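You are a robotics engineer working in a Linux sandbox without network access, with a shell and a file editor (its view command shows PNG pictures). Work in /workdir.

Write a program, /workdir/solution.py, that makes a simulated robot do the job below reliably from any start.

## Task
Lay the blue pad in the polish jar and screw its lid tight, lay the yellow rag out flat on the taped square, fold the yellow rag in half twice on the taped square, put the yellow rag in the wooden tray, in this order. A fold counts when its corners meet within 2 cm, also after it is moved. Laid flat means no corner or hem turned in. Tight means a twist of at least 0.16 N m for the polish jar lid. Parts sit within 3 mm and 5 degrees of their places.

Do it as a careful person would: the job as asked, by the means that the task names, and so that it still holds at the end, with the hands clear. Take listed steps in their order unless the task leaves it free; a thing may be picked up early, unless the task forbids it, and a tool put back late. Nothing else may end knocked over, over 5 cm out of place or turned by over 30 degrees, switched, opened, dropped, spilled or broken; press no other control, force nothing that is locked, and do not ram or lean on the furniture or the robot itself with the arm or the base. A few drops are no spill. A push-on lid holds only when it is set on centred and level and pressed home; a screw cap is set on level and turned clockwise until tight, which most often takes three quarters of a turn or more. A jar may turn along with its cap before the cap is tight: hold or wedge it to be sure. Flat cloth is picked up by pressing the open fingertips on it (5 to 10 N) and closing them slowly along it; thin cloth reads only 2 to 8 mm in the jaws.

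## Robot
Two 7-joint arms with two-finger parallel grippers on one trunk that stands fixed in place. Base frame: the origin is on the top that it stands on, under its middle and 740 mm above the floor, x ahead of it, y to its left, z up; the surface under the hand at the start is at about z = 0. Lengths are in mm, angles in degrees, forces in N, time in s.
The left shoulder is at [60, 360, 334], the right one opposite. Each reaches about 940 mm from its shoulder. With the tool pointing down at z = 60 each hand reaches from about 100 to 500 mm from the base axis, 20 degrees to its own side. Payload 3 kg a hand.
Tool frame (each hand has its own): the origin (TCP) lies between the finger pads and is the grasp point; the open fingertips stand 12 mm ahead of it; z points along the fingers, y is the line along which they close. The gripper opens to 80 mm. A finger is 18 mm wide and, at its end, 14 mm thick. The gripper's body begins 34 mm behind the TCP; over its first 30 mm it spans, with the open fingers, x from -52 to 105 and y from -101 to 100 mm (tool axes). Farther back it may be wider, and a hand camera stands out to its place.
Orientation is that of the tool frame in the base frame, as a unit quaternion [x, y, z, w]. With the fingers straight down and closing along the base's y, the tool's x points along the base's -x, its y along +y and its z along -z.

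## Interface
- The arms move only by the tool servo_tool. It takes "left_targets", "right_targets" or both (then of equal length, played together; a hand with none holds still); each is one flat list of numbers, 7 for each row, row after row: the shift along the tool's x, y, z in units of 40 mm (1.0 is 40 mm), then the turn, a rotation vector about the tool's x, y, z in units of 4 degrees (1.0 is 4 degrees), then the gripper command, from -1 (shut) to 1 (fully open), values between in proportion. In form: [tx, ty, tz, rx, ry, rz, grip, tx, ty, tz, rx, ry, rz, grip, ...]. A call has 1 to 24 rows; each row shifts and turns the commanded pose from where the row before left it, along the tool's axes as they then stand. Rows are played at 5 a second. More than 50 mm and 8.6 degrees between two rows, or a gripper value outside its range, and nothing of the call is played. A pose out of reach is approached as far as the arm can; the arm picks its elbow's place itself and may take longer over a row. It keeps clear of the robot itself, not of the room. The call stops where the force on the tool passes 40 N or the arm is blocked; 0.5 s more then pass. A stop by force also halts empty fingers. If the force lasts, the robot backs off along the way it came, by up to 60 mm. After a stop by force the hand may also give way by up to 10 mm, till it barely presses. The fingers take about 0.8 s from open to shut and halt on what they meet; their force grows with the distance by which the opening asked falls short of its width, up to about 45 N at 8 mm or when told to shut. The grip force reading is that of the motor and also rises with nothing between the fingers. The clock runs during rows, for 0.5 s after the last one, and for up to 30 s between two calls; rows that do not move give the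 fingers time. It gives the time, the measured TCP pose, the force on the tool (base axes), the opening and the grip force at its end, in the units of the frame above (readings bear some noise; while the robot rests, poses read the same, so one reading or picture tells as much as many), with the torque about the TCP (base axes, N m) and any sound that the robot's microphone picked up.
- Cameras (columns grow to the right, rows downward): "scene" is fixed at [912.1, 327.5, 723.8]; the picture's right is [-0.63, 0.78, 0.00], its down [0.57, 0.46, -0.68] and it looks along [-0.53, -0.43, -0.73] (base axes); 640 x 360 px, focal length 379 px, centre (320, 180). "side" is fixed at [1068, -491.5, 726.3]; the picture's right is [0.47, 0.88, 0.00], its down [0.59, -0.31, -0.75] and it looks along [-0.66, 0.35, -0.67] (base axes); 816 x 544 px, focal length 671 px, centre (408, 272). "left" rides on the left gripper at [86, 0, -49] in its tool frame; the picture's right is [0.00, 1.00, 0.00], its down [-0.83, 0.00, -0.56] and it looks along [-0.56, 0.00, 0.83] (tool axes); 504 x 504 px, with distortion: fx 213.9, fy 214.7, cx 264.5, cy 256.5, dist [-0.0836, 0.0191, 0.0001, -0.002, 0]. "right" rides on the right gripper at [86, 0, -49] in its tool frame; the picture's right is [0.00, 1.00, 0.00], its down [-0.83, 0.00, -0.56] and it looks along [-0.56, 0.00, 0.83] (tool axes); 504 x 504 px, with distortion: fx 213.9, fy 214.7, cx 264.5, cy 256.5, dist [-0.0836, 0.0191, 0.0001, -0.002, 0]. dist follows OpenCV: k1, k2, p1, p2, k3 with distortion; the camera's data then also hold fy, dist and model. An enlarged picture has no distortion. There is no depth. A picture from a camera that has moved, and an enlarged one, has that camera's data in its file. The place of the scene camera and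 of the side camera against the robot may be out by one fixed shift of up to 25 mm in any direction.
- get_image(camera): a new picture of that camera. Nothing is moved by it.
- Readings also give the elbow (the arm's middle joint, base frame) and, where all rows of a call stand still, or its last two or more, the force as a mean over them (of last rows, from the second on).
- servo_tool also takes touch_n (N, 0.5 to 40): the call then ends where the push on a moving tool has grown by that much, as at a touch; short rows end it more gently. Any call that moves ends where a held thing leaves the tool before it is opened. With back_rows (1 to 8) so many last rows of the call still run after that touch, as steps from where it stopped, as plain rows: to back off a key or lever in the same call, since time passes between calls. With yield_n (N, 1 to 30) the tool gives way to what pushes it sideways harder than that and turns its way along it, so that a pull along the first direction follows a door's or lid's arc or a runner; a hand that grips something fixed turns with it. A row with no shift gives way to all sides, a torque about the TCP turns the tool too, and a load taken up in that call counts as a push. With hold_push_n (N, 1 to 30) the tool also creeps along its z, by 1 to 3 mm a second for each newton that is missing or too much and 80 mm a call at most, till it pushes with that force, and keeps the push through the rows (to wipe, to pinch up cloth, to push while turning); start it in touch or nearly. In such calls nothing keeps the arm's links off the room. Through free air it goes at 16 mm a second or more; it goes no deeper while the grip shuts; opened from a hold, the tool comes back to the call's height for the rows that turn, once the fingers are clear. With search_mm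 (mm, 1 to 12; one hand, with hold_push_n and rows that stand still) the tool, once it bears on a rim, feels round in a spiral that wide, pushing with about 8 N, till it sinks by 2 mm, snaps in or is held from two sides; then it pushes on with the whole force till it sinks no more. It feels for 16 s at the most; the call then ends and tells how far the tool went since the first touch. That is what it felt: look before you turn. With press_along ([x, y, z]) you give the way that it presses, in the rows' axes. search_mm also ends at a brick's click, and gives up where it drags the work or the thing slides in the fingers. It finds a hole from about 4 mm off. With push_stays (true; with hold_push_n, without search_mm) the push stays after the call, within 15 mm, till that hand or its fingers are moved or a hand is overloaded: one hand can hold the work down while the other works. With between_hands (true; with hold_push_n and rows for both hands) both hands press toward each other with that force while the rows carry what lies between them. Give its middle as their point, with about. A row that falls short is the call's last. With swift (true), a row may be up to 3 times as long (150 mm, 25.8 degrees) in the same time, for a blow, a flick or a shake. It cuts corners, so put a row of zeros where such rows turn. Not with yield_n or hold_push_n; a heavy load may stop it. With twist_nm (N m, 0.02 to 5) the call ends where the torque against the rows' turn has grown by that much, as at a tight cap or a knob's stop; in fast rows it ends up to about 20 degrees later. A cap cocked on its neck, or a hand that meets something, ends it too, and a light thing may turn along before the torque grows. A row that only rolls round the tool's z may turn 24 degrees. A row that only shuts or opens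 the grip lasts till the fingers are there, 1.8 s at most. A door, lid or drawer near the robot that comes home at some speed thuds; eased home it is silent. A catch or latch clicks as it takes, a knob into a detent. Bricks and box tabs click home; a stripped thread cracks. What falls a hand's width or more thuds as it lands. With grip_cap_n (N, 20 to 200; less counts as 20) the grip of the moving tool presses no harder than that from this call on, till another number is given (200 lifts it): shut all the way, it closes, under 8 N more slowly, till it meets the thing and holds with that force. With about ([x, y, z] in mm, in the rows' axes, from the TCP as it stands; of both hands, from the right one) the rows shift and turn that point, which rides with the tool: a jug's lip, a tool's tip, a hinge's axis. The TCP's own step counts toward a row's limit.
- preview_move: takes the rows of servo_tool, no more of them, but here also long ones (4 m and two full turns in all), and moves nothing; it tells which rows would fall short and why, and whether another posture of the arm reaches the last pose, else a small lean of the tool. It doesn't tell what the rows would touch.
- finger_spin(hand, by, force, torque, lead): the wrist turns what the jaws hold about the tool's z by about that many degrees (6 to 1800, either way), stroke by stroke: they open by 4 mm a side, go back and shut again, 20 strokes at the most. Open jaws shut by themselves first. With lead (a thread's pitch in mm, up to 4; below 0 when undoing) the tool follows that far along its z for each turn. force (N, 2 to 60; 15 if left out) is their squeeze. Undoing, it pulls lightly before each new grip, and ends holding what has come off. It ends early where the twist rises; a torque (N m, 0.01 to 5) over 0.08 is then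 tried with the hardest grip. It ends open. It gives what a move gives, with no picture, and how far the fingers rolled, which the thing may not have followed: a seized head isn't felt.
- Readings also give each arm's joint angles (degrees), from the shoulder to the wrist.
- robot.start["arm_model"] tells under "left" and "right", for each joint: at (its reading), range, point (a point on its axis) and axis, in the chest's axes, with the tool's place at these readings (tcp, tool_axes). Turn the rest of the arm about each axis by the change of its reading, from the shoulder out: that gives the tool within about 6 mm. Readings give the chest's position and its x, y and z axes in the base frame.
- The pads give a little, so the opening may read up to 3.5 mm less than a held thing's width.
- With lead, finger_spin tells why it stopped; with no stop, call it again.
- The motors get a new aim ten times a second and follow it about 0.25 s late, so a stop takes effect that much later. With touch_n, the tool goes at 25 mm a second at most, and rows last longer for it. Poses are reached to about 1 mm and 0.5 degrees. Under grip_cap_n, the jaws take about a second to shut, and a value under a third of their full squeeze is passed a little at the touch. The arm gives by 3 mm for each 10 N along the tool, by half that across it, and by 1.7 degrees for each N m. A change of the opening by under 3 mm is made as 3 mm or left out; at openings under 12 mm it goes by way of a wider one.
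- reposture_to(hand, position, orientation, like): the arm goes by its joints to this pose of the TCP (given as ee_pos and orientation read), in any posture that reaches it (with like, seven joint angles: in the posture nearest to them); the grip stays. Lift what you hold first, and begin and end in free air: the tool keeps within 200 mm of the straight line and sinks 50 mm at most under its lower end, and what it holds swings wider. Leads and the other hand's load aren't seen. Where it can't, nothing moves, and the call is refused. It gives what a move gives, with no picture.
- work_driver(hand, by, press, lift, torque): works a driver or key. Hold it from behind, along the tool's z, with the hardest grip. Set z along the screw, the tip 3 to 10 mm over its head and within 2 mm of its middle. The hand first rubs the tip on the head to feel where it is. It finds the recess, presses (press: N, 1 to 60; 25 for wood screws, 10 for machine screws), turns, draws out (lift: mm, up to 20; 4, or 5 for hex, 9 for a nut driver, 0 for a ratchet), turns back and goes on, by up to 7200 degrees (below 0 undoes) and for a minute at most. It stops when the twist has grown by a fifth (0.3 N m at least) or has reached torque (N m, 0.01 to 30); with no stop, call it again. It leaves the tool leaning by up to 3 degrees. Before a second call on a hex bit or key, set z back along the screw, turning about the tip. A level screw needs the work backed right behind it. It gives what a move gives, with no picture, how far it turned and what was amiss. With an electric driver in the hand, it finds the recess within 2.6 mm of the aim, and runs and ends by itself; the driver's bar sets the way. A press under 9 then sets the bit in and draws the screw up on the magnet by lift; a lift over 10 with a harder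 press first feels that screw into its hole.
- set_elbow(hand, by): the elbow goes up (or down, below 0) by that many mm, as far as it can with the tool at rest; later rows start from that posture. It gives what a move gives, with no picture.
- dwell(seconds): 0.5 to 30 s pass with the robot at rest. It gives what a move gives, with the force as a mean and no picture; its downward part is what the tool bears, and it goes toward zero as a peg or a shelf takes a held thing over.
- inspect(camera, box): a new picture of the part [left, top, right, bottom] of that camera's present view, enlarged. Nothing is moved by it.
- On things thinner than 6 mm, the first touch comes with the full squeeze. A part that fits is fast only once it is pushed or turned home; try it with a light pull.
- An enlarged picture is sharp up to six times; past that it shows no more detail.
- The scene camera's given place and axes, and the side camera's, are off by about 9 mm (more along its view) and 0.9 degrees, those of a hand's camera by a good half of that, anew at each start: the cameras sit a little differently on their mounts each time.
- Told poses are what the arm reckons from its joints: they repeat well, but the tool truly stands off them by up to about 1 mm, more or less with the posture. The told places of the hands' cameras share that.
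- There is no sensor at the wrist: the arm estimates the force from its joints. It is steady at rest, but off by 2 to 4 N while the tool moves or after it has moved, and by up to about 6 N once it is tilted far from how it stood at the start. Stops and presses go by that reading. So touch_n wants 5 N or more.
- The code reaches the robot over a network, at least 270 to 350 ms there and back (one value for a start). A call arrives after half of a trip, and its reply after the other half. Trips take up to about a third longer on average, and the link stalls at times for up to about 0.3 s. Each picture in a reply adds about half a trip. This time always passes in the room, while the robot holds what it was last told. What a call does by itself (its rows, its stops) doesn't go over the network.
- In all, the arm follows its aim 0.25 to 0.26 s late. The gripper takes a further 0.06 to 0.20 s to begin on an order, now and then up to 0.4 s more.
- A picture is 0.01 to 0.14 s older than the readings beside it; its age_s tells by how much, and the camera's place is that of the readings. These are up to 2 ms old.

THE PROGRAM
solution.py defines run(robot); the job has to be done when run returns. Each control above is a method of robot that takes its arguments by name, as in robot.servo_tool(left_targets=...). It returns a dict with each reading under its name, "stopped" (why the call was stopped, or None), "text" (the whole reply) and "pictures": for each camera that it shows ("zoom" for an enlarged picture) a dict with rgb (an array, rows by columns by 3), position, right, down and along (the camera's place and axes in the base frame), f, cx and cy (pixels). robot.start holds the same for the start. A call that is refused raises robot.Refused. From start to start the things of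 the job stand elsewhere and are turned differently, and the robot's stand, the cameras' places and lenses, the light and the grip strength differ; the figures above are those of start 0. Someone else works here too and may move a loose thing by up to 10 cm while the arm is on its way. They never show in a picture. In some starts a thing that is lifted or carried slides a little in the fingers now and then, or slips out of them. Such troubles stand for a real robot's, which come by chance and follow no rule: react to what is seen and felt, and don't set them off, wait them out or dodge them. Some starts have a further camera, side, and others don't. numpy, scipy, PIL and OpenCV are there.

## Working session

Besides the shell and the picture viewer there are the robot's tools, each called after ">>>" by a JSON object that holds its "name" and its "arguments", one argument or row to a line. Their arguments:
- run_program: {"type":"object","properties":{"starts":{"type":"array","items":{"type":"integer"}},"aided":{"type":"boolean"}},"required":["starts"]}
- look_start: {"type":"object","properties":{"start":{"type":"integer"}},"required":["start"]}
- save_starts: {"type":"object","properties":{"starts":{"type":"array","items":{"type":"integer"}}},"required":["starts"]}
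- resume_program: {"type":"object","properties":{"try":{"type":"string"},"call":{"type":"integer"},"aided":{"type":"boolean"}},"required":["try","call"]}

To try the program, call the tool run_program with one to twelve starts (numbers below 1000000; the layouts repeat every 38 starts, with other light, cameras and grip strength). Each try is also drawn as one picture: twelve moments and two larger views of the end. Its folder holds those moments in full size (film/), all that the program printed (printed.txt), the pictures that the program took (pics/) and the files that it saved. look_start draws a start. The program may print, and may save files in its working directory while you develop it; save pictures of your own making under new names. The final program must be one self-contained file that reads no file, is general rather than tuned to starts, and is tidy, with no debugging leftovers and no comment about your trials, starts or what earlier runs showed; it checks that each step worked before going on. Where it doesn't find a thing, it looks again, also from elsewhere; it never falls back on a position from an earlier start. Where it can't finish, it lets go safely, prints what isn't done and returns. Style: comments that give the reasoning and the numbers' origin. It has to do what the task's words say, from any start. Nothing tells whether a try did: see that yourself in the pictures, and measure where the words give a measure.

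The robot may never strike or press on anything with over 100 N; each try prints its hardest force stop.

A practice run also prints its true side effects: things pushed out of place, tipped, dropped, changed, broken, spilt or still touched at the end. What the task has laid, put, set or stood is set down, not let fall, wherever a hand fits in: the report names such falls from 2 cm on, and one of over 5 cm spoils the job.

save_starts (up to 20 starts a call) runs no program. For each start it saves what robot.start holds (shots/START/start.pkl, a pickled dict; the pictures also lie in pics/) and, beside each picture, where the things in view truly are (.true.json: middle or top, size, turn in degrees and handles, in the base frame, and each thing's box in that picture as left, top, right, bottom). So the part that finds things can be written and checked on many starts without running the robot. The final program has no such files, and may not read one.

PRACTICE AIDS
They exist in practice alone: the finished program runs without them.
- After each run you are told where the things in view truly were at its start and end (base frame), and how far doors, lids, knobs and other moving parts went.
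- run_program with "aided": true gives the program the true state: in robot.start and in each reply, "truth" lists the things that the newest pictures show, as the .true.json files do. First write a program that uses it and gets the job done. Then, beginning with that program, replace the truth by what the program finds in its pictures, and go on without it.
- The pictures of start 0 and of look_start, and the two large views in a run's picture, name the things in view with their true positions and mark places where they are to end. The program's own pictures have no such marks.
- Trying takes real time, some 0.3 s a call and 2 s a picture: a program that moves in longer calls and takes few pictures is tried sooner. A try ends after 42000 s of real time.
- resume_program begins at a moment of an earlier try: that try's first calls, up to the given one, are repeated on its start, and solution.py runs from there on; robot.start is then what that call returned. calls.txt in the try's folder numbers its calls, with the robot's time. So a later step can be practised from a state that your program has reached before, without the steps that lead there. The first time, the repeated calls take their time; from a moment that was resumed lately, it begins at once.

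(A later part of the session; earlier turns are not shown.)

```bash
cd /workdir && cat src/head.py src/const.py src/main.py src/rag.py
```

```text
"""Lays the pad in the polish jar and screws its lid tight; then lays the rag flat on the taped
square, folds it twice and puts it in the tray. Lengths are in mm, angles in degrees.

Everything is found with the two hand cameras, which are first fitted on the tape. Both parts of
the job are loops of looking and then doing what is needed next, so a slip, a miss or a thing
that was moved is made good by the same steps.
"""
import contextlib
import itertools
import re
from collections import namedtuple

import cv2
import numpy as np
from scipy import ndimage
from scipy.optimize import least_squares
from scipy.spatial.transform import Rotation as Rot

# Sizes in mm, measured in pictures of the things.
RAG_SIDES = (372, 334)
TRAY_SIDE, TRAY_RIM, TRAY_FLOOR = 240, 40, 6
BOARD_TOP = 12
TIPS = 12  # the fingertips' lead on the TCP


class Unfinished(Exception):
    """A step has failed for good; the text says why."""


def run(robot):
    rig = Rig(robot)
    undone = ["the pad in the jar and its lid tight", "the rag laid flat, folded twice and put in the tray"]
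    try:
        eyes = Eyes(rig)
        rig.travel(right=Rag.PARKED["right"])
        polish = Polish(rig, eyes)
        polish.do()
        print("JAR DONE t%d" % rig.now["time"])  #dev
        undone.pop(0)
        Rag(rig, eyes, polish.places[JAR][0]).do()
        print("RAG DONE t%d" % rig.now["time"])  #dev
    except Exception as why:  # whatever went wrong, the hands must still let go and clear the work
        print(__import__("traceback").format_exc())  #dev
        print("Not done: %s. Reason: %s" % ("; ".join(undone), why))
    rig.clear()
class Rag:
    """Flattening, folding and putting away, in the frame of the taped square."""

    HELD = 0.8  # empty jaws read 0, a thin tuft a little over 1 mm
    PINCH_Z = TIPS + 0.8  # the tips then press a single layer with the 5 to 10 N that it takes
    OPEN = 95e3  # mm2: three quarters of the flat rag
    SIDE = {"left": 1, "right": -1}
    # Out of the other hand's way and out of the picture of the square.
    PARKED = {"left": (np.array([-60.0, 430, 300]), down(-60), 80),
              "right": (np.array([-40.0, -450, 300]), down(60), 80)}

    def __init__(self, rig, eyes, jar):
        self.rig, self.eyes, self.jar = rig, eyes, jar
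        self.tray = None
        self.size = np.array(RAG_SIDES)  # along x and y, when it last lay flat
        self.folds = 0  # folds begun since then
        self.areas = []  # its areas before each spreading since it was last folded or shaken out
        self.sense = -0.5  # which way it turned the rag: 1 when it took the left side, -1 the right one
        self.handled = []  # where the jaws last let go of the rag, or failed to get it

    def do(self):
        """Looks at the rag and does what it needs next. So each step is checked by the look that
        follows it, and a rag that was badly folded, moved or dropped is spread anew."""
        for hand in HANDS:
            self.rig.unwind(hand)
        self.locate_tray()
        steps = []
        for _ in range(45):
            outline = self.look()
            if self.rig.now["time"] > VAR["tmax"]: return  #dev
            step = self.next_step(outline)
            if steps[-3:] == [step] * 3:  # this step can't cope with the way the rag lies
                step = self.open_up
            steps.append(step)
            print("  STEP", step.__name__, "stalls", self.stalls(), "ext %d" % np.abs(outline.corners).max())  #dev
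            if step(outline):
                return
        raise Unfinished("the rag would not lie as it should")

    def next_step(self, outline):
        """The halves of a fold may differ by a good third of the 20 mm that are allowed, since the
        second fold adds to it; four layers take 3 mm more round their crease."""
        size = np.array(min(RAG_SIDES, RAG_SIDES[::-1], key=outline.misfit))
        if self.is_laid_out(outline, size):
            self.size = size
            return self.fold_first
        if self.folds and outline.misfit(self.size / [1, 2]) < 7.5:
            return self.fold_second
        if self.folds == 2 and outline.misfit(self.size / 2 + 3) < 10 and self.is_plain(outline.centre, 8):
            return self.put_away
        return self.open_up

    def is_laid_out(self, outline, size):
        """A flat rag matches its size but for the waves in its hem, and lies within the tape's outer
        edge (204 mm). Its long side should run along x: that way round, the skew of the first fold
        offsets the slip of the second. The limits give a little where spreading gains no more."""
        stalls = self.stalls()
        leeway = min(stalls, 5)
        return (outline.misfit(size) < 7 + leeway and np.abs(outline.corners).max() < 204 + 2 * leeway
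                and (stalls > 6 or size[0] > size[1]) and (stalls > 8 or self.corners_lie_flat(outline, leeway / 2)))

    def stalls(self, limit=np.inf):
        """How many of the last spreadings gained nothing, counted while the area was under a limit."""
        last = list(itertools.takewhile(lambda area: area < limit, self.areas[::-1]))
        return sum(new < old + 5e3 for new, old in zip(last, last[1:]))

    def corners_lie_flat(self, outline, leeway):
        """From above, a corner that stands up leans outward and seems to be in its place; a fold
        would tuck it in. Seen from beside the square it moves in by half its height, and ends
        farther from where the sides meet than the 11 mm that a curved hem accounts for."""
        self.rig.travel(**{hand: (np.array([0.0, 320 * side, 300]), down(-90 * side), 80)
                           for hand, side in self.SIDE.items()})
        excess = []
        for hand, corners in zip(HANDS, outline.corners.reshape(2, 2, 2)):
            view = self.eyes.view(hand)
            points = Outline(view, outline.grid).points
            for corner in corners:
                outward = unit(np.sign(corner - outline.centre))
                excess += [(outline.points @ outward).max() - (points @ outward).max() - 6.5,
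                           np.linalg.norm(points - corner, axis=1).min() - 11]
            side_seen(self, view, outline, hand, excess)  #dev
        return max(excess) < leeway

    def is_plain(self, xy, z):
        """Whether the top layer lies flat. A flap that is turned back leaves the outline as it is,
        but its edges read about 0.09, and shadows under 0.015."""
        view = self.eyes.close_view("right", at(xy, z), 125)
        sharpest = sharpest_line(view, Grid(xy, 125, 0.5), z)
        C, t = TC(self, False); save("close", view, C=order(self, C), t=t, centre=xy); print("  line %.3f" % sharpest)  #dev
        return sharpest < 0.03

    def look(self):
        """The outline from above the square, or else from above the tray. The hand leans, so that
        its camera looks straight down and the fingers stay out of the picture."""
        for y in (0, -300):
            self.rig.travel(right=(np.array([0.0, y + 100, 340]), down(90, 30), 80), left=self.PARKED["left"])
            self.rig.keep_posture(y)
            view = self.eyes.view("right")
            outline = Outline(view, Grid((0, y), 330), 2 + 2 * self.folds)
            seen(self, outline, view)  #dev
            if outline.area > 10e3 and outline.points[:, 1].min() > y - 320:
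                return outline
        raise Unfinished("the rag can't be found")

    def locate_tray(self):
        """Looks for the tray to the right of the square, and returns the picture that shows it."""
        for place in ((30, -300), (-40, -380), (60, -150)):
            self.rig.travel(right=(at(place, 340), down(90, 30), 80))
            view = self.eyes.view("right")
            self.tray = find_tray(view, (30, -350))
            if self.tray:
                return view
        raise Unfinished("the tray can't be found")

    def holds(self, *hands):
        return all(self.rig.width(hand) > self.HELD for hand in hands)

    def hover(self, grips, z):
        """Brings the hands over their grips, one after the other so that the arms don't cross."""
        for hand in ("right", "left"):
            if hand in grips:
                xy, yaw, opening = grips[hand]
                if not self.rig.travel(**{hand: (at(xy, z), down(yaw), opening)}):
                    return False
        return True

    def pinch(self, grips, z, creep=(0, 0)):
        """Sets the open fingers down and closes them slowly. `grips` maps hands to (place,
        yaw, opening). The hands move by `creep` while they close."""
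        rig = self.rig
        widest = max(opening for _, _, opening in grips.values())

        def leg(height, limit=80, **options):
            return dict({hand: (at(xy + np.multiply(creep, 1 - min(limit / opening, 1)), z + height), down(yaw),
                                min(limit, opening)) for hand, (xy, yaw, opening) in grips.items()}, **options)

        rig.follow([leg(48)])
        for attempt in range(3):
            # A row that also moves lasts 0.2 s, so a slight bob sets the closing speed: 40 mm a second.
            closing = [leg(0.15 * (-1) ** i, limit) for i, limit in enumerate([*np.arange(widest - 8, 11, -8), 0])]
            if rig.follow([leg(13, step=20, rest=3 * (attempt > 0)), leg(6, step=4), leg(0, step=1, rest=1), *closing]):
                break
            z += 0.8  # stopped by force: the cloth lies thicker here
        rig.follow([dict({hand: (rig.aim[hand][0] + 8 * UP, None, 0) for hand in grips}, step=2.5)])
        print("   pinch z%.1f" % z, *["w%.1f" % rig.width(h) for h in grips])  #dev

    def pick(self, grips, z=PINCH_Z, deeper=0, least=HELD):
        """Pinches; a hand that reads less than `least` tries again, pressing harder and `deeper` mm farther in."""
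        if not self.hover(grips, 110):
            return False
        for attempt in range(3):
            self.pinch(grips, z - 0.7 * attempt)
            grips = {hand: (xy + deeper * heading(yaw), yaw, opening)
                     for hand, (xy, yaw, opening) in grips.items() if self.rig.width(hand) <= least}
            if not grips:
                return True
        return False

    def let_go(self, *hands):
        """Opens the jaws low over the top, and lifts the hands away."""
        rig = self.rig
        low = {hand: at(rig.aim[hand][0], min(rig.aim[hand][0][2], 60)) for hand in hands}
        self.handled = [place[:2] for place in low.values()]
        rig.follow([dict({hand: (low[hand],) for hand in hands}, step=25),
                    dict({hand: (None, None, 60) for hand in hands}, rest=2),
                    {hand: (low[hand] + 90 * UP,) for hand in hands}])

    def can_pinch(self, hand, xy, yaw, opening):
        """Within reach, on the bench (it ends 230 mm ahead), with the gripper's body clear of the
        jar, and the fingers, which flare out by 30 mm, clear of the tray's rim."""
        fingers = self.tray.inset(xy + np.outer([-1, 1], heading(yaw + 90)) * (opening / 2 + 30))
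        return (self.rig.reaches(hand, xy) and abs(yaw - YAW_MIDDLE[hand]) < 160 and xy[0] < 218
                and length(xy - self.jar[:2]) > 140
                and (fingers.min() > 20 or max(*fingers, self.tray.inset(xy)) < -12))

    def can_spread(self, grips):
        """The grippers, 200 mm wide, work side by side, or the left one before or behind the right one,
        though not under the right elbow, which stands out ahead of its shoulder."""
        apart = grips["left"][0] - grips["right"][0]
        return (length(apart) > 190 and apart[1] > (-50 if abs(apart[0]) > 250 else 140)
                and length(grips["left"][0] - self.rig.shoulder("right")[:2] - [140, -60]) > 150
                and all(self.can_pinch(hand, *grip) and self.tray.inset(grip[0]) < 0 for hand, grip in grips.items()))

    def was_handled(self, tip):
        return any(length(tip.place - place) < 70 for place in self.handled)

    def doubt(self, tip):
        """Against a tip's being a clean corner: a blunt angle, or having just been in the jaws."""
        return max(tip.angle - 100, 0) + 14 * self.was_handled(tip)

    def best_grips(self, outline):
        """Grips for both hands on the two tips that most likely are neighbouring corners: sharp
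        ones, a side's length apart, with a straight edge between them. Costs count in degrees of
        bluntness."""
        best, is_open = (np.inf, None), outline.area > self.OPEN
        for left, right in itertools.permutations(outline.tips(), 2):
            grips = {hand: (tip.place + 12 * tip.inward, wrap(bearing(tip.inward), YAW_MIDDLE[hand]), 58)
                     for hand, tip in zip(HANDS, (left, right))}
            apart, bent = left.place - right.place, np.abs(outline.edge(left.place, right.place)[1]).max()
            over = (outline.centre - left.place) @ across(apart) > 0
            cost = (self.doubt(left) + self.doubt(right) + 1.5 * min(bent, 20)
                    + 0.3 * max(min(RAG_SIDES) - length(apart), 0))
            if length(apart) > max(RAG_SIDES) + 15:  # opposite corners: these double the rag
                cost += np.inf if is_open else 80
            cost += 80 * (self.was_handled(left) and self.was_handled(right))  # the same again gains nothing
            # Turning an open rag over rolls the held hem up. Turning it on the same way round
            # lets each hem hang in its turn, which uncurls it.
            cost += 60 * over - 5 * self.sense * unit(apart)[0] if is_open else 8 * over
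            if cost < best[0] and self.can_spread(grips):
                best = (cost, grips)
        print("  cost %.0f" % min(best[0], 999))  #dev
        return best[1]

    def open_up(self, outline):
        """One step toward a flat rag, which covers 124000 mm2. Grips on its tips would hold the
        layers of a fold together, and so they do wherever spreading keeps gaining nothing."""
        self.areas.append(outline.area)
        folded = self.folds > 0 and outline.area < 75e3
        stuck = folded or self.stalls(self.OPEN) > 2 or self.stalls(112e3) > 4 or self.stalls() > 12
        grips = None if stuck else self.best_grips(outline)
        self.folds = 0
        if grips:
            self.spread(grips)
        elif not stuck and outline.area > self.OPEN and length(outline.centre) > 15:
            self.draw_to_middle(outline)
        else:
            self.areas = []
            self.shake_out(outline, folded)

    def spread(self, grips):
        """Lifts the rag by two corners, draws it taut, hangs it over the bench's far edge so that
        its hem can't turn under, and draws it in from there."""
        rig = self.rig
        print("  grips", *[lst([*g[0], g[1]]) for g in grips.values()])  #dev
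        if not self.pick(grips, deeper=9):
            self.let_go(*HANDS)
            self.handled = [xy for xy, _, _ in grips.values()]
            return
        middle, apart = (grips["left"][0] + grips["right"][0]) / 2, grips["left"][0] - grips["right"][0]
        self.sense = unit(apart)[0]
        half = min(length(apart) / 2 - 12, 188)  # slack, or the lift pulls a corner out of the jaws
        yaws = {"left": -45, "right": 45}  # along the diagonals of the corners

        def leg(x, z, lean=0, pitch=0, slack=0, **options):
            return dict({hand: (np.array([x, side * (half - slack), z]),
                                turn((0, 1, 0), -lean) @ down(yaws[hand], pitch))
                         for hand, side in self.SIDE.items()}, **options)

        # The hands swing round each other at an even distance until they stand side by side.
        midway = {hand: (at((middle + [120, 0]) / 2 + side * half * heading(wrap(bearing(apart), 90) / 2 + 45), 220),
                         down((grips[hand][1] + yaws[hand]) / 2)) for hand, side in self.SIDE.items()}
        lifted = rig.follow([dict({hand: (rig.aim[hand][0] + 50 * UP,) for hand in HANDS}, step=25),
                             dict(midway, step=35), leg(120, 370, step=35, rest=1)])
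        if lifted and self.holds(*HANDS):
            half = 198
            rig.follow([leg(120, 370, step=3.3)], touch_n=7)
        note = "%d F%d w%.1f %.1f" % (length(rig.pos("left") - rig.pos("right")), (rig.force("right") - rig.force("left"))[1] / 2, rig.width("left"), rig.width("right"))  #dev
        if not (lifted and self.holds(*HANDS)):
            print("  taut", note, "LOST")  #dev
            return self.trail("right" if self.holds("right") else "left")
        # Taut, the grips on a short side are up to 340 mm apart and those on a long one up to 390;
        # from grips that are farther apart the rag hangs doubled.
        taut = length(rig.pos("left") - rig.pos("right"))
        hanging = RAG_SIDES[0] if taut < 340 else RAG_SIDES[1] if taut < 390 else 280
        half = min(taut / 2 - 3, 188)
        # The hands lean outward to reach past the edge. They end tipped back, high enough for the
        # corners to unroll from the jaws, and with slack, as a taut hem would snap back and flip them.
        end, low = 30 - hanging / 2, hanging - 76
        rig.follow([leg(120, 370), leg(270, 370, 25, step=30, rest=2), leg(270, low, 25, step=25, rest=1),
                    leg(160, low - 10, step=25), leg(end + 22, 78, 0, 28, 6, step=30), leg(end, 58, 0, 28, 6, step=10)])
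        print("  taut", note, "> %.1f %.1f" % (rig.width("left"), rig.width("right")))  #dev
        self.let_go(*HANDS)

    def pick_one(self, outline, tips):
        """Pinches the top layer with one hand, near the first of these tips that it can get at, or
        else in the middle. Returns the hand, or None."""
        places = [(tip.place + inset * tip.inward, tip.inward) for inset in (36, 70) for tip in tips]
        for (xy, inward), hand in itertools.product(places + [(outline.centre, (1, 0))], HANDS[::-1]):
            yaw = wrap(2 * bearing(inward), 2 * YAW_MIDDLE[hand]) / 2  # the jaws work either way round
            if self.can_pinch(hand, xy, yaw, 44):
                print("  shake", hand, lst(xy))  #dev
                if hand == "left":
                    self.rig.travel(right=self.PARKED["right"])
                if self.pick({hand: (xy, yaw, 44)}, TIPS + 1 + (TRAY_FLOOR + 2) * (self.tray.inset(xy) > 0)):
                    return hand
                return self.let_go(hand)

    def draw_to_middle(self, outline):
        """Draws an open rag by its leading tip to where its corners can be got at."""
        shift = [15, 0] - outline.centre
        print("  DRAW", lst(shift))  #dev
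        hand = self.pick_one(outline, sorted(outline.tips(), key=lambda tip: -tip.place @ shift))
        if hand:
            self.rig.move(**{hand: (at(self.rig.aim[hand][0][:2] + shift, 25),)}, step=15)
            self.let_go(hand)

    def shake_out(self, outline, folded):
        """Lifts the rag by one hand, so that it falls open. The loose corners of a fold lie to the
        near right; its other tips are creases."""
        tips = sorted(outline.tips(), key=lambda tip: tip.place.sum() if folded else self.doubt(tip))
        hand = self.pick_one(outline, tips)
        if hand:
            self.trail(hand)

    def trail(self, hand):
        """Draws the rag, which hangs from one hand, in over the bench's far edge. Its lowest
        point, which is a corner, then lies free at the far end."""
        rig, side = self.rig, self.SIDE[hand]
        other = HANDS[hand == "left"]
        rig.move(**{other: (None, None, 80)})
        rig.travel(**{other: self.PARKED[other]})
        axes = down(-45 * side)
        rig.follow([{hand: (at(rig.aim[hand][0], max(rig.aim[hand][0][2], 250)),), "step": 30},
                    {hand: (np.array([120.0, 100 * side, 400]), axes), "step": 30},
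                    {hand: (np.array([275.0, 130 * side, 370]), turn((0, 1, 0), -25) @ axes), "step": 30, "rest": 3},
                    {hand: (np.array([120.0, 30 + 80 * side, 290]), axes), "step": 30},
                    {hand: (np.array([-250.0, 90, 50]), down(-15, 20)), "step": 30}])
        print("  trail w%.1f" % rig.width(hand))  #dev
        self.let_go(hand)
        self.handled = []

    def fold_first(self, outline):
        """Lifts the rag by the middles of its near and far sides. Its halves then hang together,
        corner on corner, and are laid down as one. A full tuft reads about 2.9 mm; one much
        thinner has hold of only one half."""
        rig = self.rig
        self.folds, self.areas = 1, []
        grips = {hand: (xy - [0, 2], bearing(inward), 52)
                 for hand, (xy, inward) in zip(HANDS, (outline.middle(1, 14), outline.middle(3, 14)))}
        if not self.pick(grips, least=2.25):
            return self.let_go(*HANDS)
        print("  w1", grips["left"][2])  #dev
        half, hang = length(grips["left"][0] - grips["right"][0]) / 2, self.size[1] / 2 + 2

        def leg(y, z, **options):
            return dict(left=(np.array([-half, y, z]), down(0)), right=(np.array([half, y, z]), down(180)), **options)

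        rig.follow([dict({hand: (at(xy, hang + 32),) for hand, (xy, _, _) in grips.items()}, step=25),
                    leg(0, hang + 32, step=25), leg(-92, hang + 20, step=30, rest=3)])
        # A swing to the right makes both hems land pointing that way, so that neither turns under;
        # the hands then sink to the left, and the hems stay near y = -108.
        end = hang - 108
        rig.follow([leg(-180, hang + 12, step=48), leg(-145, hang - 21, step=49), leg(-100, hang - 40, step=49),
                    leg(end - 25, 30, step=25), leg(end, 22, step=12)])
        rig.follow([dict({hand: (None, None, 36) for hand in HANDS}, rest=1), leg(end, 70, step=18), leg(end, 130)])

    def fold_second(self, outline):
        """The same across the first fold, by the middles of its crease and of its hems. A pinch on
        the hems would get only the upper layer. So the left hand pinches the crease and pulls, which
        raises a ridge of both layers right across, and the right hand closes on that ridge."""
        rig = self.rig
        self.folds = 2
        crease, _ = outline.middle(0, 9)
        hem, way = outline.middle(2, 21)
        yaw = bearing(way)
        if not (rig.travel(right=(at(hem - way * 60, 130), down(yaw), 44),
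                           left=(at(crease + way * 60, 130), down(yaw + 180), 56))
                and rig.move(right=(at(hem, 85),), left=(at(crease, 110),))
                and self.pick({"left": (crease, yaw + 180, 56)})):
            return self.let_go(*HANDS)

        def pull(by, z, opening=None, **options):
            return dict(left=(at(crease + way * by, 44),), right=(at(hem + way * (by + 2), z), None, opening),
                        **options)

        # The right fingers straddle the ridge and ride along with the cloth while it grows.
        rig.follow([pull(0, 85, step=8), pull(8, 85, step=8, rest=3), pull(8, 25, step=15),
                    pull(34, 25, step=6, rest=3)])
        if self.holds("left"):
            rig.follow([pull(36, 25, 32), pull(38, 25, 20), pull(40, 25, 0), dict(rest=3)])
        print("  G w%.1f %.1f" % (rig.width("left"), rig.width("right")))  #dev
        if not self.holds(*HANDS) or rig.width("right") > 9:  # the ridge reads 4 to 6 mm, a bunch 12
            return self.let_go(*HANDS)
        crease, hem = crease + way * 40, hem + way * 40
        half, hang = length(crease - hem) / 2, self.size[0] / 2 - 21  # the tufts take up 21 mm of each half

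        def leg(x, z, roll=0, **options):
            # The right hand's grip lies 12 mm farther down the ridge than the left one's.
            lean, deeper = turn((0, 1, 0), roll), np.array([12, 0, 0] if roll else [0, 0, 12])
            return dict(left=(np.array([x, 30 + half, z]), lean @ down(-90)),
                        right=(np.array([x, 30 - half, z]) - deeper, lean @ down(90)), **options)

        rig.follow([dict(left=(at(crease, 55),), right=(at(hem, 43),), step=10, rest=1),
                    dict(left=(at(crease, hang + 35),), right=(at(hem, hang + 23),), step=25),
                    leg(-47, hang + 50, step=25, rest=3)])
        # The hands lean at the end, since four layers let go upright would stay standing.
        rig.follow([leg(-135, hang + 28, step=48), leg(-100, hang - 5, step=49), leg(-55, hang - 26, step=49),
                    leg(hang - 103, 40.5, 30, step=25), leg(hang - 75, 32.5, 30, step=12)])
        rig.follow([dict({hand: (None, None, 30) for hand in HANDS}, rest=1), leg(hang - 40, 62.5, 30, step=15),
                    leg(hang - 40, 130, 30)])

    def put_away(self, outline):
        """Takes the folded rag by the middle of its last crease and draws it into the tray, crease
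        first, so that the loose corners trail. True if it lies there inside the rim, still folded."""
        rig = self.rig
        self.locate_tray()
        tray, yaw = self.tray.middle, self.tray.yaw
        way = heading(yaw - 90)
        # One finger stands still on the rag, 30 mm in; the other comes from outside and scoops up
        # all four layers, which read over 4 mm in the jaws.
        edge, inward = outline.middle(3)
        grip = (edge + inward * 7, bearing(inward) - 90, 46)
        if not self.hover({"right": grip}, 90):
            return False
        self.pinch({"right": grip}, TIPS + 2.3, inward * 21)
        start = rig.aim["right"][0][:2]
        rig.move(right=(at(start, 30),), step=6)
        print("  scoop w%.1f" % rig.width("right"))  #dev
        if rig.width("right") < 3.3:
            return self.let_go("right")

        def leg(by, z, opening=None, **options):
            return dict(right=(at(tray + way * by, z), down(yaw), opening), **options)

        # A curve over the bench lines the rag up with the tray; the hand turns as the rag trails it.
        curve = np.array([start, start + heading(-60) * 100, tray - way * 280, tray - way * 150])
        tail, legs = start + inward * 130, []
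        for s in np.linspace(0, 1, 17)[1:]:
            xy = np.array([(1 - s) ** 3, 3 * s * (1 - s) ** 2, 3 * s * s * (1 - s), s ** 3]) @ curve
            tail = xy - unit(xy - tail) * 130
            legs.append(dict(right=(at(xy, 30 + 50 * max(0, 2 * s - 1)), down(bearing(xy - tail) + 90))))
        rig.follow(legs)
        # The hand stays high while the corners slip off the rim, or the upper ones would flip over.
        # It ends with the crease 10 mm short of the far wall.
        rig.follow([leg(-72, 102, step=18), leg(self.size[0] / 2 - 164, 107, step=24), leg(77, 44, step=24),
                    leg(89, 32, step=8)])
        rig.follow([leg(86, 32, 22, rest=1), leg(95, 72, step=12)])
        view = self.locate_tray()
        outline = Outline(view, Grid(self.tray.middle, 260), TRAY_FLOOR + 6)
        seen(self, outline, view, way)  #dev
        print("  TRAY inset %d misfit %.1f" % (self.tray.inset(outline.points).min(), outline.misfit(self.size[::-1] / 2 + 3)))  #dev
        # A layer that has slid makes opposite sides unequal, by about as much as it parts the corners.
        return (self.tray.inset(outline.points).min() > -2 and outline.misfit(self.size[::-1] / 2 + 3) < 11
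                and np.abs(outline.sides[:2] - outline.sides[2:]).max() < 12
                and self.is_plain(outline.centre, TRAY_FLOOR + 6))
```

```bash
cd /workdir && cat src/geo.py src/view.py src/tape.py src/rig.py
```

```text
HANDS = ("left", "right")
UP = np.array([0.0, 0.0, 1.0])


def heading(degrees):
    """Unit vectors on the table for these angles from the x axis."""
    radians = np.radians(degrees)
    return np.stack([np.cos(radians), np.sin(radians)], -1)


def bearing(vector):
    return float(np.degrees(np.arctan2(vector[1], vector[0])))


def wrap(degrees, middle=0.0):
    return (degrees - middle + 180) % 360 - 180 + middle


def length(vector):
    return float(np.linalg.norm(vector))


def unit(vector):
    return np.asarray(vector, float) / max(length(vector), 1e-9)


def at(xy, z):
    return np.array([xy[0], xy[1], z], float)


def turn(axis, degrees):
    return Rot.from_rotvec(unit(axis) * degrees, degrees=True).as_matrix()


def halfway(a, b):
    return a @ Rot.from_rotvec(Rot.from_matrix(a.T @ b).as_rotvec() / 2).as_matrix()


def down(yaw, pitch=0.0):
    """The tool pointing down, with its camera on the side opposite to `yaw` and the jaws
    closing across it. A pitch above 0 tips the fingers toward the camera's side."""
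    return turn(UP, yaw) @ turn((0, 1, 0), pitch) @ np.diag([-1.0, 1.0, -1.0])


def across(vector):
    """The vector turned a quarter turn to the left."""
    return np.array([-vector[1], vector[0]])


class Box:
    """A rectangle on the top: its middle, its half sizes and its yaw."""

    def __init__(self, middle, half, yaw):
        self.middle, self.half, self.yaw = np.asarray(middle, float), np.asarray(half, float), yaw

    def inset(self, points):
        """How far points lie inside it; below 0 they lie outside."""
        local = (np.asarray(points)[..., :2] - self.middle) @ heading([self.yaw, self.yaw + 90]).T
        return (self.half - np.abs(local)).min(axis=-1)


class Frame:
    """A frame on the bench top, given by its place and yaw in the base frame."""

    def __init__(self, origin=(0, 0), yaw=0.0):
        self.origin, self.yaw = at(origin, 0), yaw

    def axes(self, axes):
        return turn(UP, -self.yaw) @ np.asarray(axes, float)

    def point(self, point):
        return self.axes(np.asarray(point, float) - self.origin)


class View:
    """One picture with its camera. `mount` (3 angles in degrees, 3 shifts in mm, in
    the camera's axes) corrects the told pose for the way the camera really sits."""

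    def __init__(self, picture, mount=None, frame=Frame()):
        self.rgb = np.asarray(picture["rgb"], np.float32)
        self.told_axes = frame.axes(np.column_stack([picture[k] for k in ("right", "down", "along")]))
        self.told_pos = frame.point(picture["position"])
        self.focal = np.array([picture["f"], picture.get("fy", picture["f"])], float)
        self.centre = np.array([picture["cx"], picture["cy"]], float)
        self.dist = np.array(picture.get("dist", np.zeros(5)), float)
        self.remount(np.zeros(6) if mount is None else mount)

    def remount(self, mount):
        self.axes = self.told_axes @ Rot.from_rotvec(mount[:3], degrees=True).as_matrix()
        self.pos = self.told_pos + self.told_axes @ mount[3:]

    def project(self, points):
        local = (np.asarray(points, float) - self.pos) @ self.axes
        depth = np.maximum(local[..., 2], 1e-3)
        x, y = local[..., 0] / depth, local[..., 1] / depth
        k1, k2, p1, p2, k3 = self.dist
        r2 = np.minimum(x * x + y * y, 6.0)  # the lens model holds only inside the picture
        k = 1 + k1 * r2 + k2 * r2 ** 2 + k3 * r2 ** 3
        bent = np.stack([x * k + 2 * p1 * x * y + p2 * (r2 + 2 * x * x),
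                         y * k + p1 * (r2 + 2 * y * y) + 2 * p2 * x * y], -1)
        return np.clip(bent * self.focal + self.centre, -1e4, 1e4)

    def flat_pixels(self, pixels):
        """Pixels as directions [x, y, 1] in the camera's axes."""
        bent = ((np.asarray(pixels, float) - self.centre) / self.focal).reshape(-1, 1, 2)
        flat = cv2.undistortPointsIter(bent, np.eye(3), self.dist, None, None,
                                       (cv2.TERM_CRITERIA_COUNT, 30, 0)).reshape(-1, 2)
        return np.column_stack([flat, np.ones(len(flat))])

    def on_plane(self, flat, z=0.0):
        rays = flat @ self.axes.T
        return self.pos + rays * ((z - self.pos[2]) / rays[:, 2:])

    def sample(self, points, image=None):
        """Colours at points of the room (rows x columns x 3); 0 outside the picture."""
        pixels = self.project(points).astype(np.float32)
        return cv2.remap(self.rgb if image is None else image, pixels[..., 0], pixels[..., 1],
                         cv2.INTER_LINEAR)

    def plan(self, grid, z=0.0, image=None):
        """The picture as seen from straight above, on a Grid at height z."""
        return self.sample(grid.points(z), image)


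class Grid:
    """A raster on the table: rows run along x, columns along y."""

    def __init__(self, centre, half, step=1.0):
        self.step = step
        self.origin = np.asarray(centre, float)[:2] - half
        self.shape = tuple(np.broadcast_to(np.round(2 * np.asarray(half) / step), 2).astype(int))

    def points(self, z=0.0):
        cells = np.stack(np.indices(self.shape), -1)
        return np.concatenate([self.place(cells), np.full(self.shape + (1,), z)], -1)

    def place(self, cells):
        return self.origin + np.asarray(cells, float) * self.step

    def cell(self, xy):
        return (np.asarray(xy, float)[..., :2] - self.origin) / self.step
def table_colour(view):
    """The mean colour of the grey top in this picture: the camera's white balance."""
    colours = view.plan(Grid((480, -100), (200, 350), 5)).reshape(-1, 3)
    grey = np.ptp(colours, axis=1) < 0.3 * colours.max(axis=1)
    colour = np.median(colours[grey], axis=0) if grey.sum() > 50 else np.ones(3)
    return colour / colour.mean()


def blueness(colours):
    """Of white-balanced colours: the top reads 0, tape and pad 0.2, rag and wood -0.3."""
    return (colours[..., 2] - colours[..., 0]) / (colours.sum(-1) + 15)


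class Square:
    """The taped square: four strips, each a line normal . p = offset on the top."""

    def __init__(self, angles, offsets):
        self.angles, self.offsets = np.array(angles, float), np.array(offsets, float)

    @property
    def normals(self):
        return heading(self.angles)

    @property
    def corners(self):
        n, d = self.normals, self.offsets
        return np.array([np.linalg.solve(n[[i - 1, i]], d[[i - 1, i]]) for i in range(4)])

    @property
    def centre(self):
        return self.corners.mean(axis=0)

    @property
    def yaw(self):
        return float(np.mean(self.angles - [0, 90, 180, 270]))


def find_square(views):
    """A first fit: the turn at which the blue on the top falls into two pairs of lines."""
    grid = Grid((450, -150), (330, 450), 3)
    blue = sum((blueness(v.plan(grid)) > 0.1).astype(int) for v in views)
    points = grid.place(np.argwhere(blue >= 2))
    if len(points) < 500:
        return None
    best = (0, None)
    for yaw in np.arange(-45, 45, 1.0):
        score, lines = 0, []
        for normal in heading([yaw, yaw + 90]):
            counts = np.bincount((points @ normal + 1500).astype(int), minlength=3000)
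            counts = ndimage.gaussian_filter1d(counts.astype(float), 6)
            first = counts.argmax()
            score += counts[first]
            counts[max(first - 150, 0):first + 150] = 0
            score += counts.max()
            lines.append(sorted([first - 1500, counts.argmax() - 1500]))
        if score > best[0]:
            (x0, x1), (y0, y1) = lines
            best = (score, Square(yaw + np.array([0, 90, 180, 270]), [x1, y1, -x0, -y0]))
    return best[1]


def tape_marks(view, square):
    """Where the middle of each strip shows in a picture: (directions, strip numbers)."""
    across = np.arange(-30, 30.1, 1.0)
    corners, marks, strips = square.corners, [], []
    for i, normal in enumerate(square.normals):
        along = np.linspace(corners[i], corners[(i + 1) % 4], 40)[4:-4]
        points = along[:, None] + across[None, :, None] * normal
        colours = view.sample(np.dstack([points, np.zeros(points.shape[:2])]))
        for row, colour in zip(points, colours):
            blue = blueness(colour)
            on = np.flatnonzero(blue > blue.max() / 2)
            if blue.max() < 0.13 or not 13 <= len(on) <= 26 or np.ptp(on) >= len(on):
                continue
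            a, b = on[0], on[-1]
            if a < 6 or b > len(across) - 7:
                continue
            # Bare top must show on both sides, or a finger or the rag shifts the middle.
            beside = colour[[a - 6, b + 6]]
            bright = beside.sum(-1)
            if np.abs(blueness(beside)).max() > 0.05 or bright.min() < 0.8 * bright.max():
                continue
            weight = np.clip(blue[a - 5:b + 6] / blue.max() - 0.2, 0, 0.6)
            marks.append([*(weight @ row[a - 5:b + 6] / weight.sum()), 0.0])
            strips.append(i)
    if not marks:
        return np.zeros((0, 3)), np.zeros(0, int)
    return view.flat_pixels(view.project(marks)), np.array(strips)


def calibrate(views, square):
    """Fits both hand cameras' mounts and the square, so that every picture shows the
    tape in the same place. `views` maps a hand to its pictures."""
    mounts = np.zeros((2, 6))
    spread = np.array([0.5, 0.5, 0.5, 5.0, 5.0, 10.0])  # about the stated error of a mount
    for _ in range(2):
        seen = [(k, v, *tape_marks(v, square)) for k, hand in enumerate(HANDS) for v in views[hand]]

        def misfit(x):
            lines, errors = Square(x[12:16], x[16:20]), []
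            for k, view, flat, strips in seen:
                view.remount(x[6 * k:6 * k + 6])
                spots = view.on_plane(flat)
                off = (spots[:, :2] * lines.normals[strips]).sum(-1) - lines.offsets[strips]
                errors.append(off * 350 / np.linalg.norm(spots - view.pos, axis=1))
            return np.concatenate(errors + [(x[:12].reshape(2, 6) / spread).ravel() * 0.5])

        fit = least_squares(misfit, np.r_[mounts.ravel(), square.angles, square.offsets],
                            loss="soft_l1", f_scale=0.7)
        mounts, square = fit.x[:12].reshape(2, 6), Square(fit.x[12:16], fit.x[16:20])
        errors = misfit(fit.x)[:-12]
    return dict(zip(HANDS, mounts)), square, errors
# Joint 7 gives each hand about 330 degrees of yaw over the bench; these are the middles.
YAW_MIDDLE = {"left": -100.0, "right": 52.0}
# Distances from the shoulder at which the elbow is folded right in, and nearly straight.
NEAREST, FARTHEST = 270, 790


class Rig:
    """The two arms, moved by goals in the base frame. A goal is (position, axes, opening);
    what is None or left out stays. Rows count from the pose last asked for, not from the
    measured one, so that pose is tracked here."""

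    def __init__(self, robot):
        self.robot, self.now, self.frame = robot, robot.start, Frame()
        self.opening = {hand: self.width(hand) for hand in HANDS}
        self.aim, self.postures = {}, {}
        self.sync()

    def work_in(self, frame):
        """From now on, poses count in this frame instead of the base frame."""
        self.frame = frame
        self.aim = {hand: (frame.point(pos), frame.axes(axes)) for hand, (pos, axes) in self.aim.items()}

    def pos(self, hand):
        return self.frame.point(self.now[hand + "_ee_pos"])

    def axes(self, hand):
        return self.frame.axes(Rot.from_quat(self.now[hand + "_orientation"]).as_matrix())

    def shoulder(self, hand):
        return self.frame.point([60, 360 if hand == "left" else -360, 334])

    def reaches(self, hand, xy):
        """Whether the hand gets down to the top here while it points straight down."""
        return NEAREST < length(xy - self.shoulder(hand)[:2]) < FARTHEST

    def within_reach(self, hand, pos, axes):
        """The position, moved away from the shoulder if the elbow can't fold far enough for it.
        By the arm's model the wrist lies 207 mm behind the TCP and 88 mm off the tool's axis, and
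        comes no nearer to the shoulder than 212 mm."""
        away = pos - 207 * axes[:, 2] - self.shoulder(hand)
        missing = 88 + np.sqrt(max(212 ** 2 - away[2] ** 2, 0)) - length(away[:2])
        return pos + max(missing, 0) * at(unit(away[:2]), 0)

    def width(self, hand):
        return float(self.now[hand + "_width"])

    def force(self, hand):
        return self.frame.axes(self.now[hand + "_force"])

    def sync(self, hands=HANDS):
        for hand in hands:
            self.aim[hand] = (self.pos(hand), self.axes(hand))

    @staticmethod
    def split(hand, axes):
        """An orientation as a yaw within the hand's range and a lean (rotation vector)."""
        yaw = wrap(bearing((axes[1, 1], -axes[0, 1])), YAW_MIDDLE[hand])
        return yaw, Rot.from_matrix(down(yaw).T @ axes).as_rotvec(degrees=True)

    def yaw(self, hand):
        return self.split(hand, self.aim[hand][1])[0]

    def play(self, paths, **options):
        """Plays poses (position, axes, opening), one a row. False if cut short."""
        first = 0
        while first < len(next(iter(paths.values()))):
            targets = {}
            for hand, path in paths.items():
                rows = []
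                for pos, axes, opening in path[first:first + 24]:
                    last_pos, last_axes = self.aim[hand]
                    rows += [*(last_axes.T @ (pos - last_pos) / 40),
                             *(Rot.from_matrix(last_axes.T @ axes).as_rotvec(degrees=True) / 4),
                             np.clip(opening / 40 - 1, -1, 1)]
                    self.aim[hand], self.opening[hand] = (pos, axes), opening
                targets[hand + "_targets"] = np.round(rows, 6).tolist()
            self.now = self.robot.servo_tool(**targets, **options)
            stop = self.now["stopped"] or ""
            if not stop and "out of reach" not in self.now["text"]:
                first += 24
                continue
            self.sync(paths)
            row = re.search(r"row (\d+)", stop)
            if row:
                first += int(row.group(1)) - 1
                self.opening.update({hand: path[first][2] for hand, path in paths.items()})
            if not row or "left the tool" not in stop:
                return False
            # Cloth that shifts in the jaws also sets this stop off, so the move is finished
            # (by a half step, as the arm lags) and the caller checks what is still held.
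            paths = {hand: [((self.aim[hand][0] + path[first][0]) / 2,
                             halfway(self.aim[hand][1], path[first][1]), path[first][2])] + path[first:]
                     for hand, path in paths.items()}
            first = 0
        return True

    def follow(self, legs, **options):
        """Straight legs in one go. A leg maps hands to goals, and may give "step" (mm a
        row) and "rest" (rows of standing still at its end)."""
        hands = [hand for hand in HANDS if any(hand in leg for leg in legs)]
        last = {hand: (*self.aim[hand], self.opening[hand]) for hand in hands}
        paths = {hand: [] for hand in hands}
        for leg in legs:
            count, ends = 1, {}
            for hand in hands:
                goal = (*leg.get(hand, ()), None, None, None)
                pos, axes, opening = (old if new is None else new for old, new in zip(last[hand], goal))
                a, b = (np.r_[p, np.hstack(self.split(hand, r))] for p, r in (last[hand][:2], (pos, axes)))
                ends[hand] = (a, b, opening)
                # A row may be 50 mm and 8.6 degrees long.
                count = max(count, int(np.ceil(length(b[:3] - a[:3]) / leg.get("step", 45) - 1e-6)),
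                            int(np.ceil(length(b[3:] - a[3:]) / 7.5)))
            for hand, (a, b, opening) in ends.items():
                for share in np.minimum(np.arange(1, count + leg.get("rest", 0) + 1) / count, 1):
                    x = a + (b - a) * share
                    axes = down(x[3]) @ Rot.from_rotvec(x[4:], degrees=True).as_matrix()
                    paths[hand].append((self.within_reach(hand, x[:3], axes), axes, opening))
                last[hand] = (x[:3], axes, opening)
        return self.play(paths, **options)

    def move(self, **leg):
        return self.follow([leg])

    def travel(self, **goals):
        """A move of empty hands through free air. An arm that has wound itself into a posture
        from which it can't go on is first taken back to the one in which it began."""
        if self.move(**goals):
            return True
        for hand in goals:
            self.unwind(hand)
        return self.move(**goals)

    def unwind(self, hand):
        start = self.robot.start
        self.move(**{hand: (at(self.pos(hand), max(self.pos(hand)[2], 250)),)})
        self.reposture(hand, start, start[hand + "_joint angles"])

    def keep_posture(self, place):
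        """The elbows wander from move to move until the arms get in each other's way, so at a
        place that is visited often they are taken back to where they were on the first visit."""
        for hand in HANDS:
            joints = list(self.now[hand + "_joint angles"])
            first = self.postures.setdefault((hand, place), joints)
            if np.abs(np.subtract(joints, first)).max() > 12:
                print("    repost", hand[0], lst(joints), lst(first))  #dev
                self.reposture(hand, self.now, first)

    def reposture(self, hand, readings, joints):
        """This is refused if the other arm is in the way; the caller sees whether its next move works."""
        with contextlib.suppress(self.robot.Refused):
            self.now = self.robot.reposture_to(hand=hand, position=list(readings[hand + "_ee_pos"]),
                                               orientation=list(readings[hand + "_orientation"]), like=list(joints))
        self.sync([hand])

    def lower(self, hand, z):
        """Goes down to z, or till the hand or its load touches something."""
        return self.follow([{hand: (at(self.aim[hand][0], z),), "step": 2.5}], touch_n=8)

    def release(self, hand, opening):
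        """Takes the push off (the arm gives 0.3 mm a newton) and opens gently."""
        self.sync([hand])
        eased = self.pos(hand) + UP * 0.3 * max(self.force(hand)[2], 0)
        self.follow([{hand: (eased,), "rest": 1}, {hand: (None, None, self.width(hand) + 4)},
                     {hand: (None, None, opening), "rest": 1}])
        self.sync([hand])

    def clear(self):
        """Sets down whatever is still held, and lifts both hands away."""
        for hand in HANDS:
            if self.opening[hand] < 30 and self.width(hand) > 1:
                self.lower(hand, 20)
                self.release(hand, min(self.width(hand) + 20, 80))
        self.move(**{hand: (at(self.pos(hand), max(self.pos(hand)[2], 250)),) for hand in HANDS})

    def roll(self, hand, by, step=22.0, **options):
        """Turns a hand about its own axis, clockwise from above. Such rows may be 24 degrees."""
        pos, axes = self.aim[hand]
        count = int(np.ceil(abs(by) / step - 0.01))
        return self.play({hand: [(pos, axes @ turn(UP, by * (i + 1) / count), self.opening[hand])
                                 for i in range(count)]}, **options)
```

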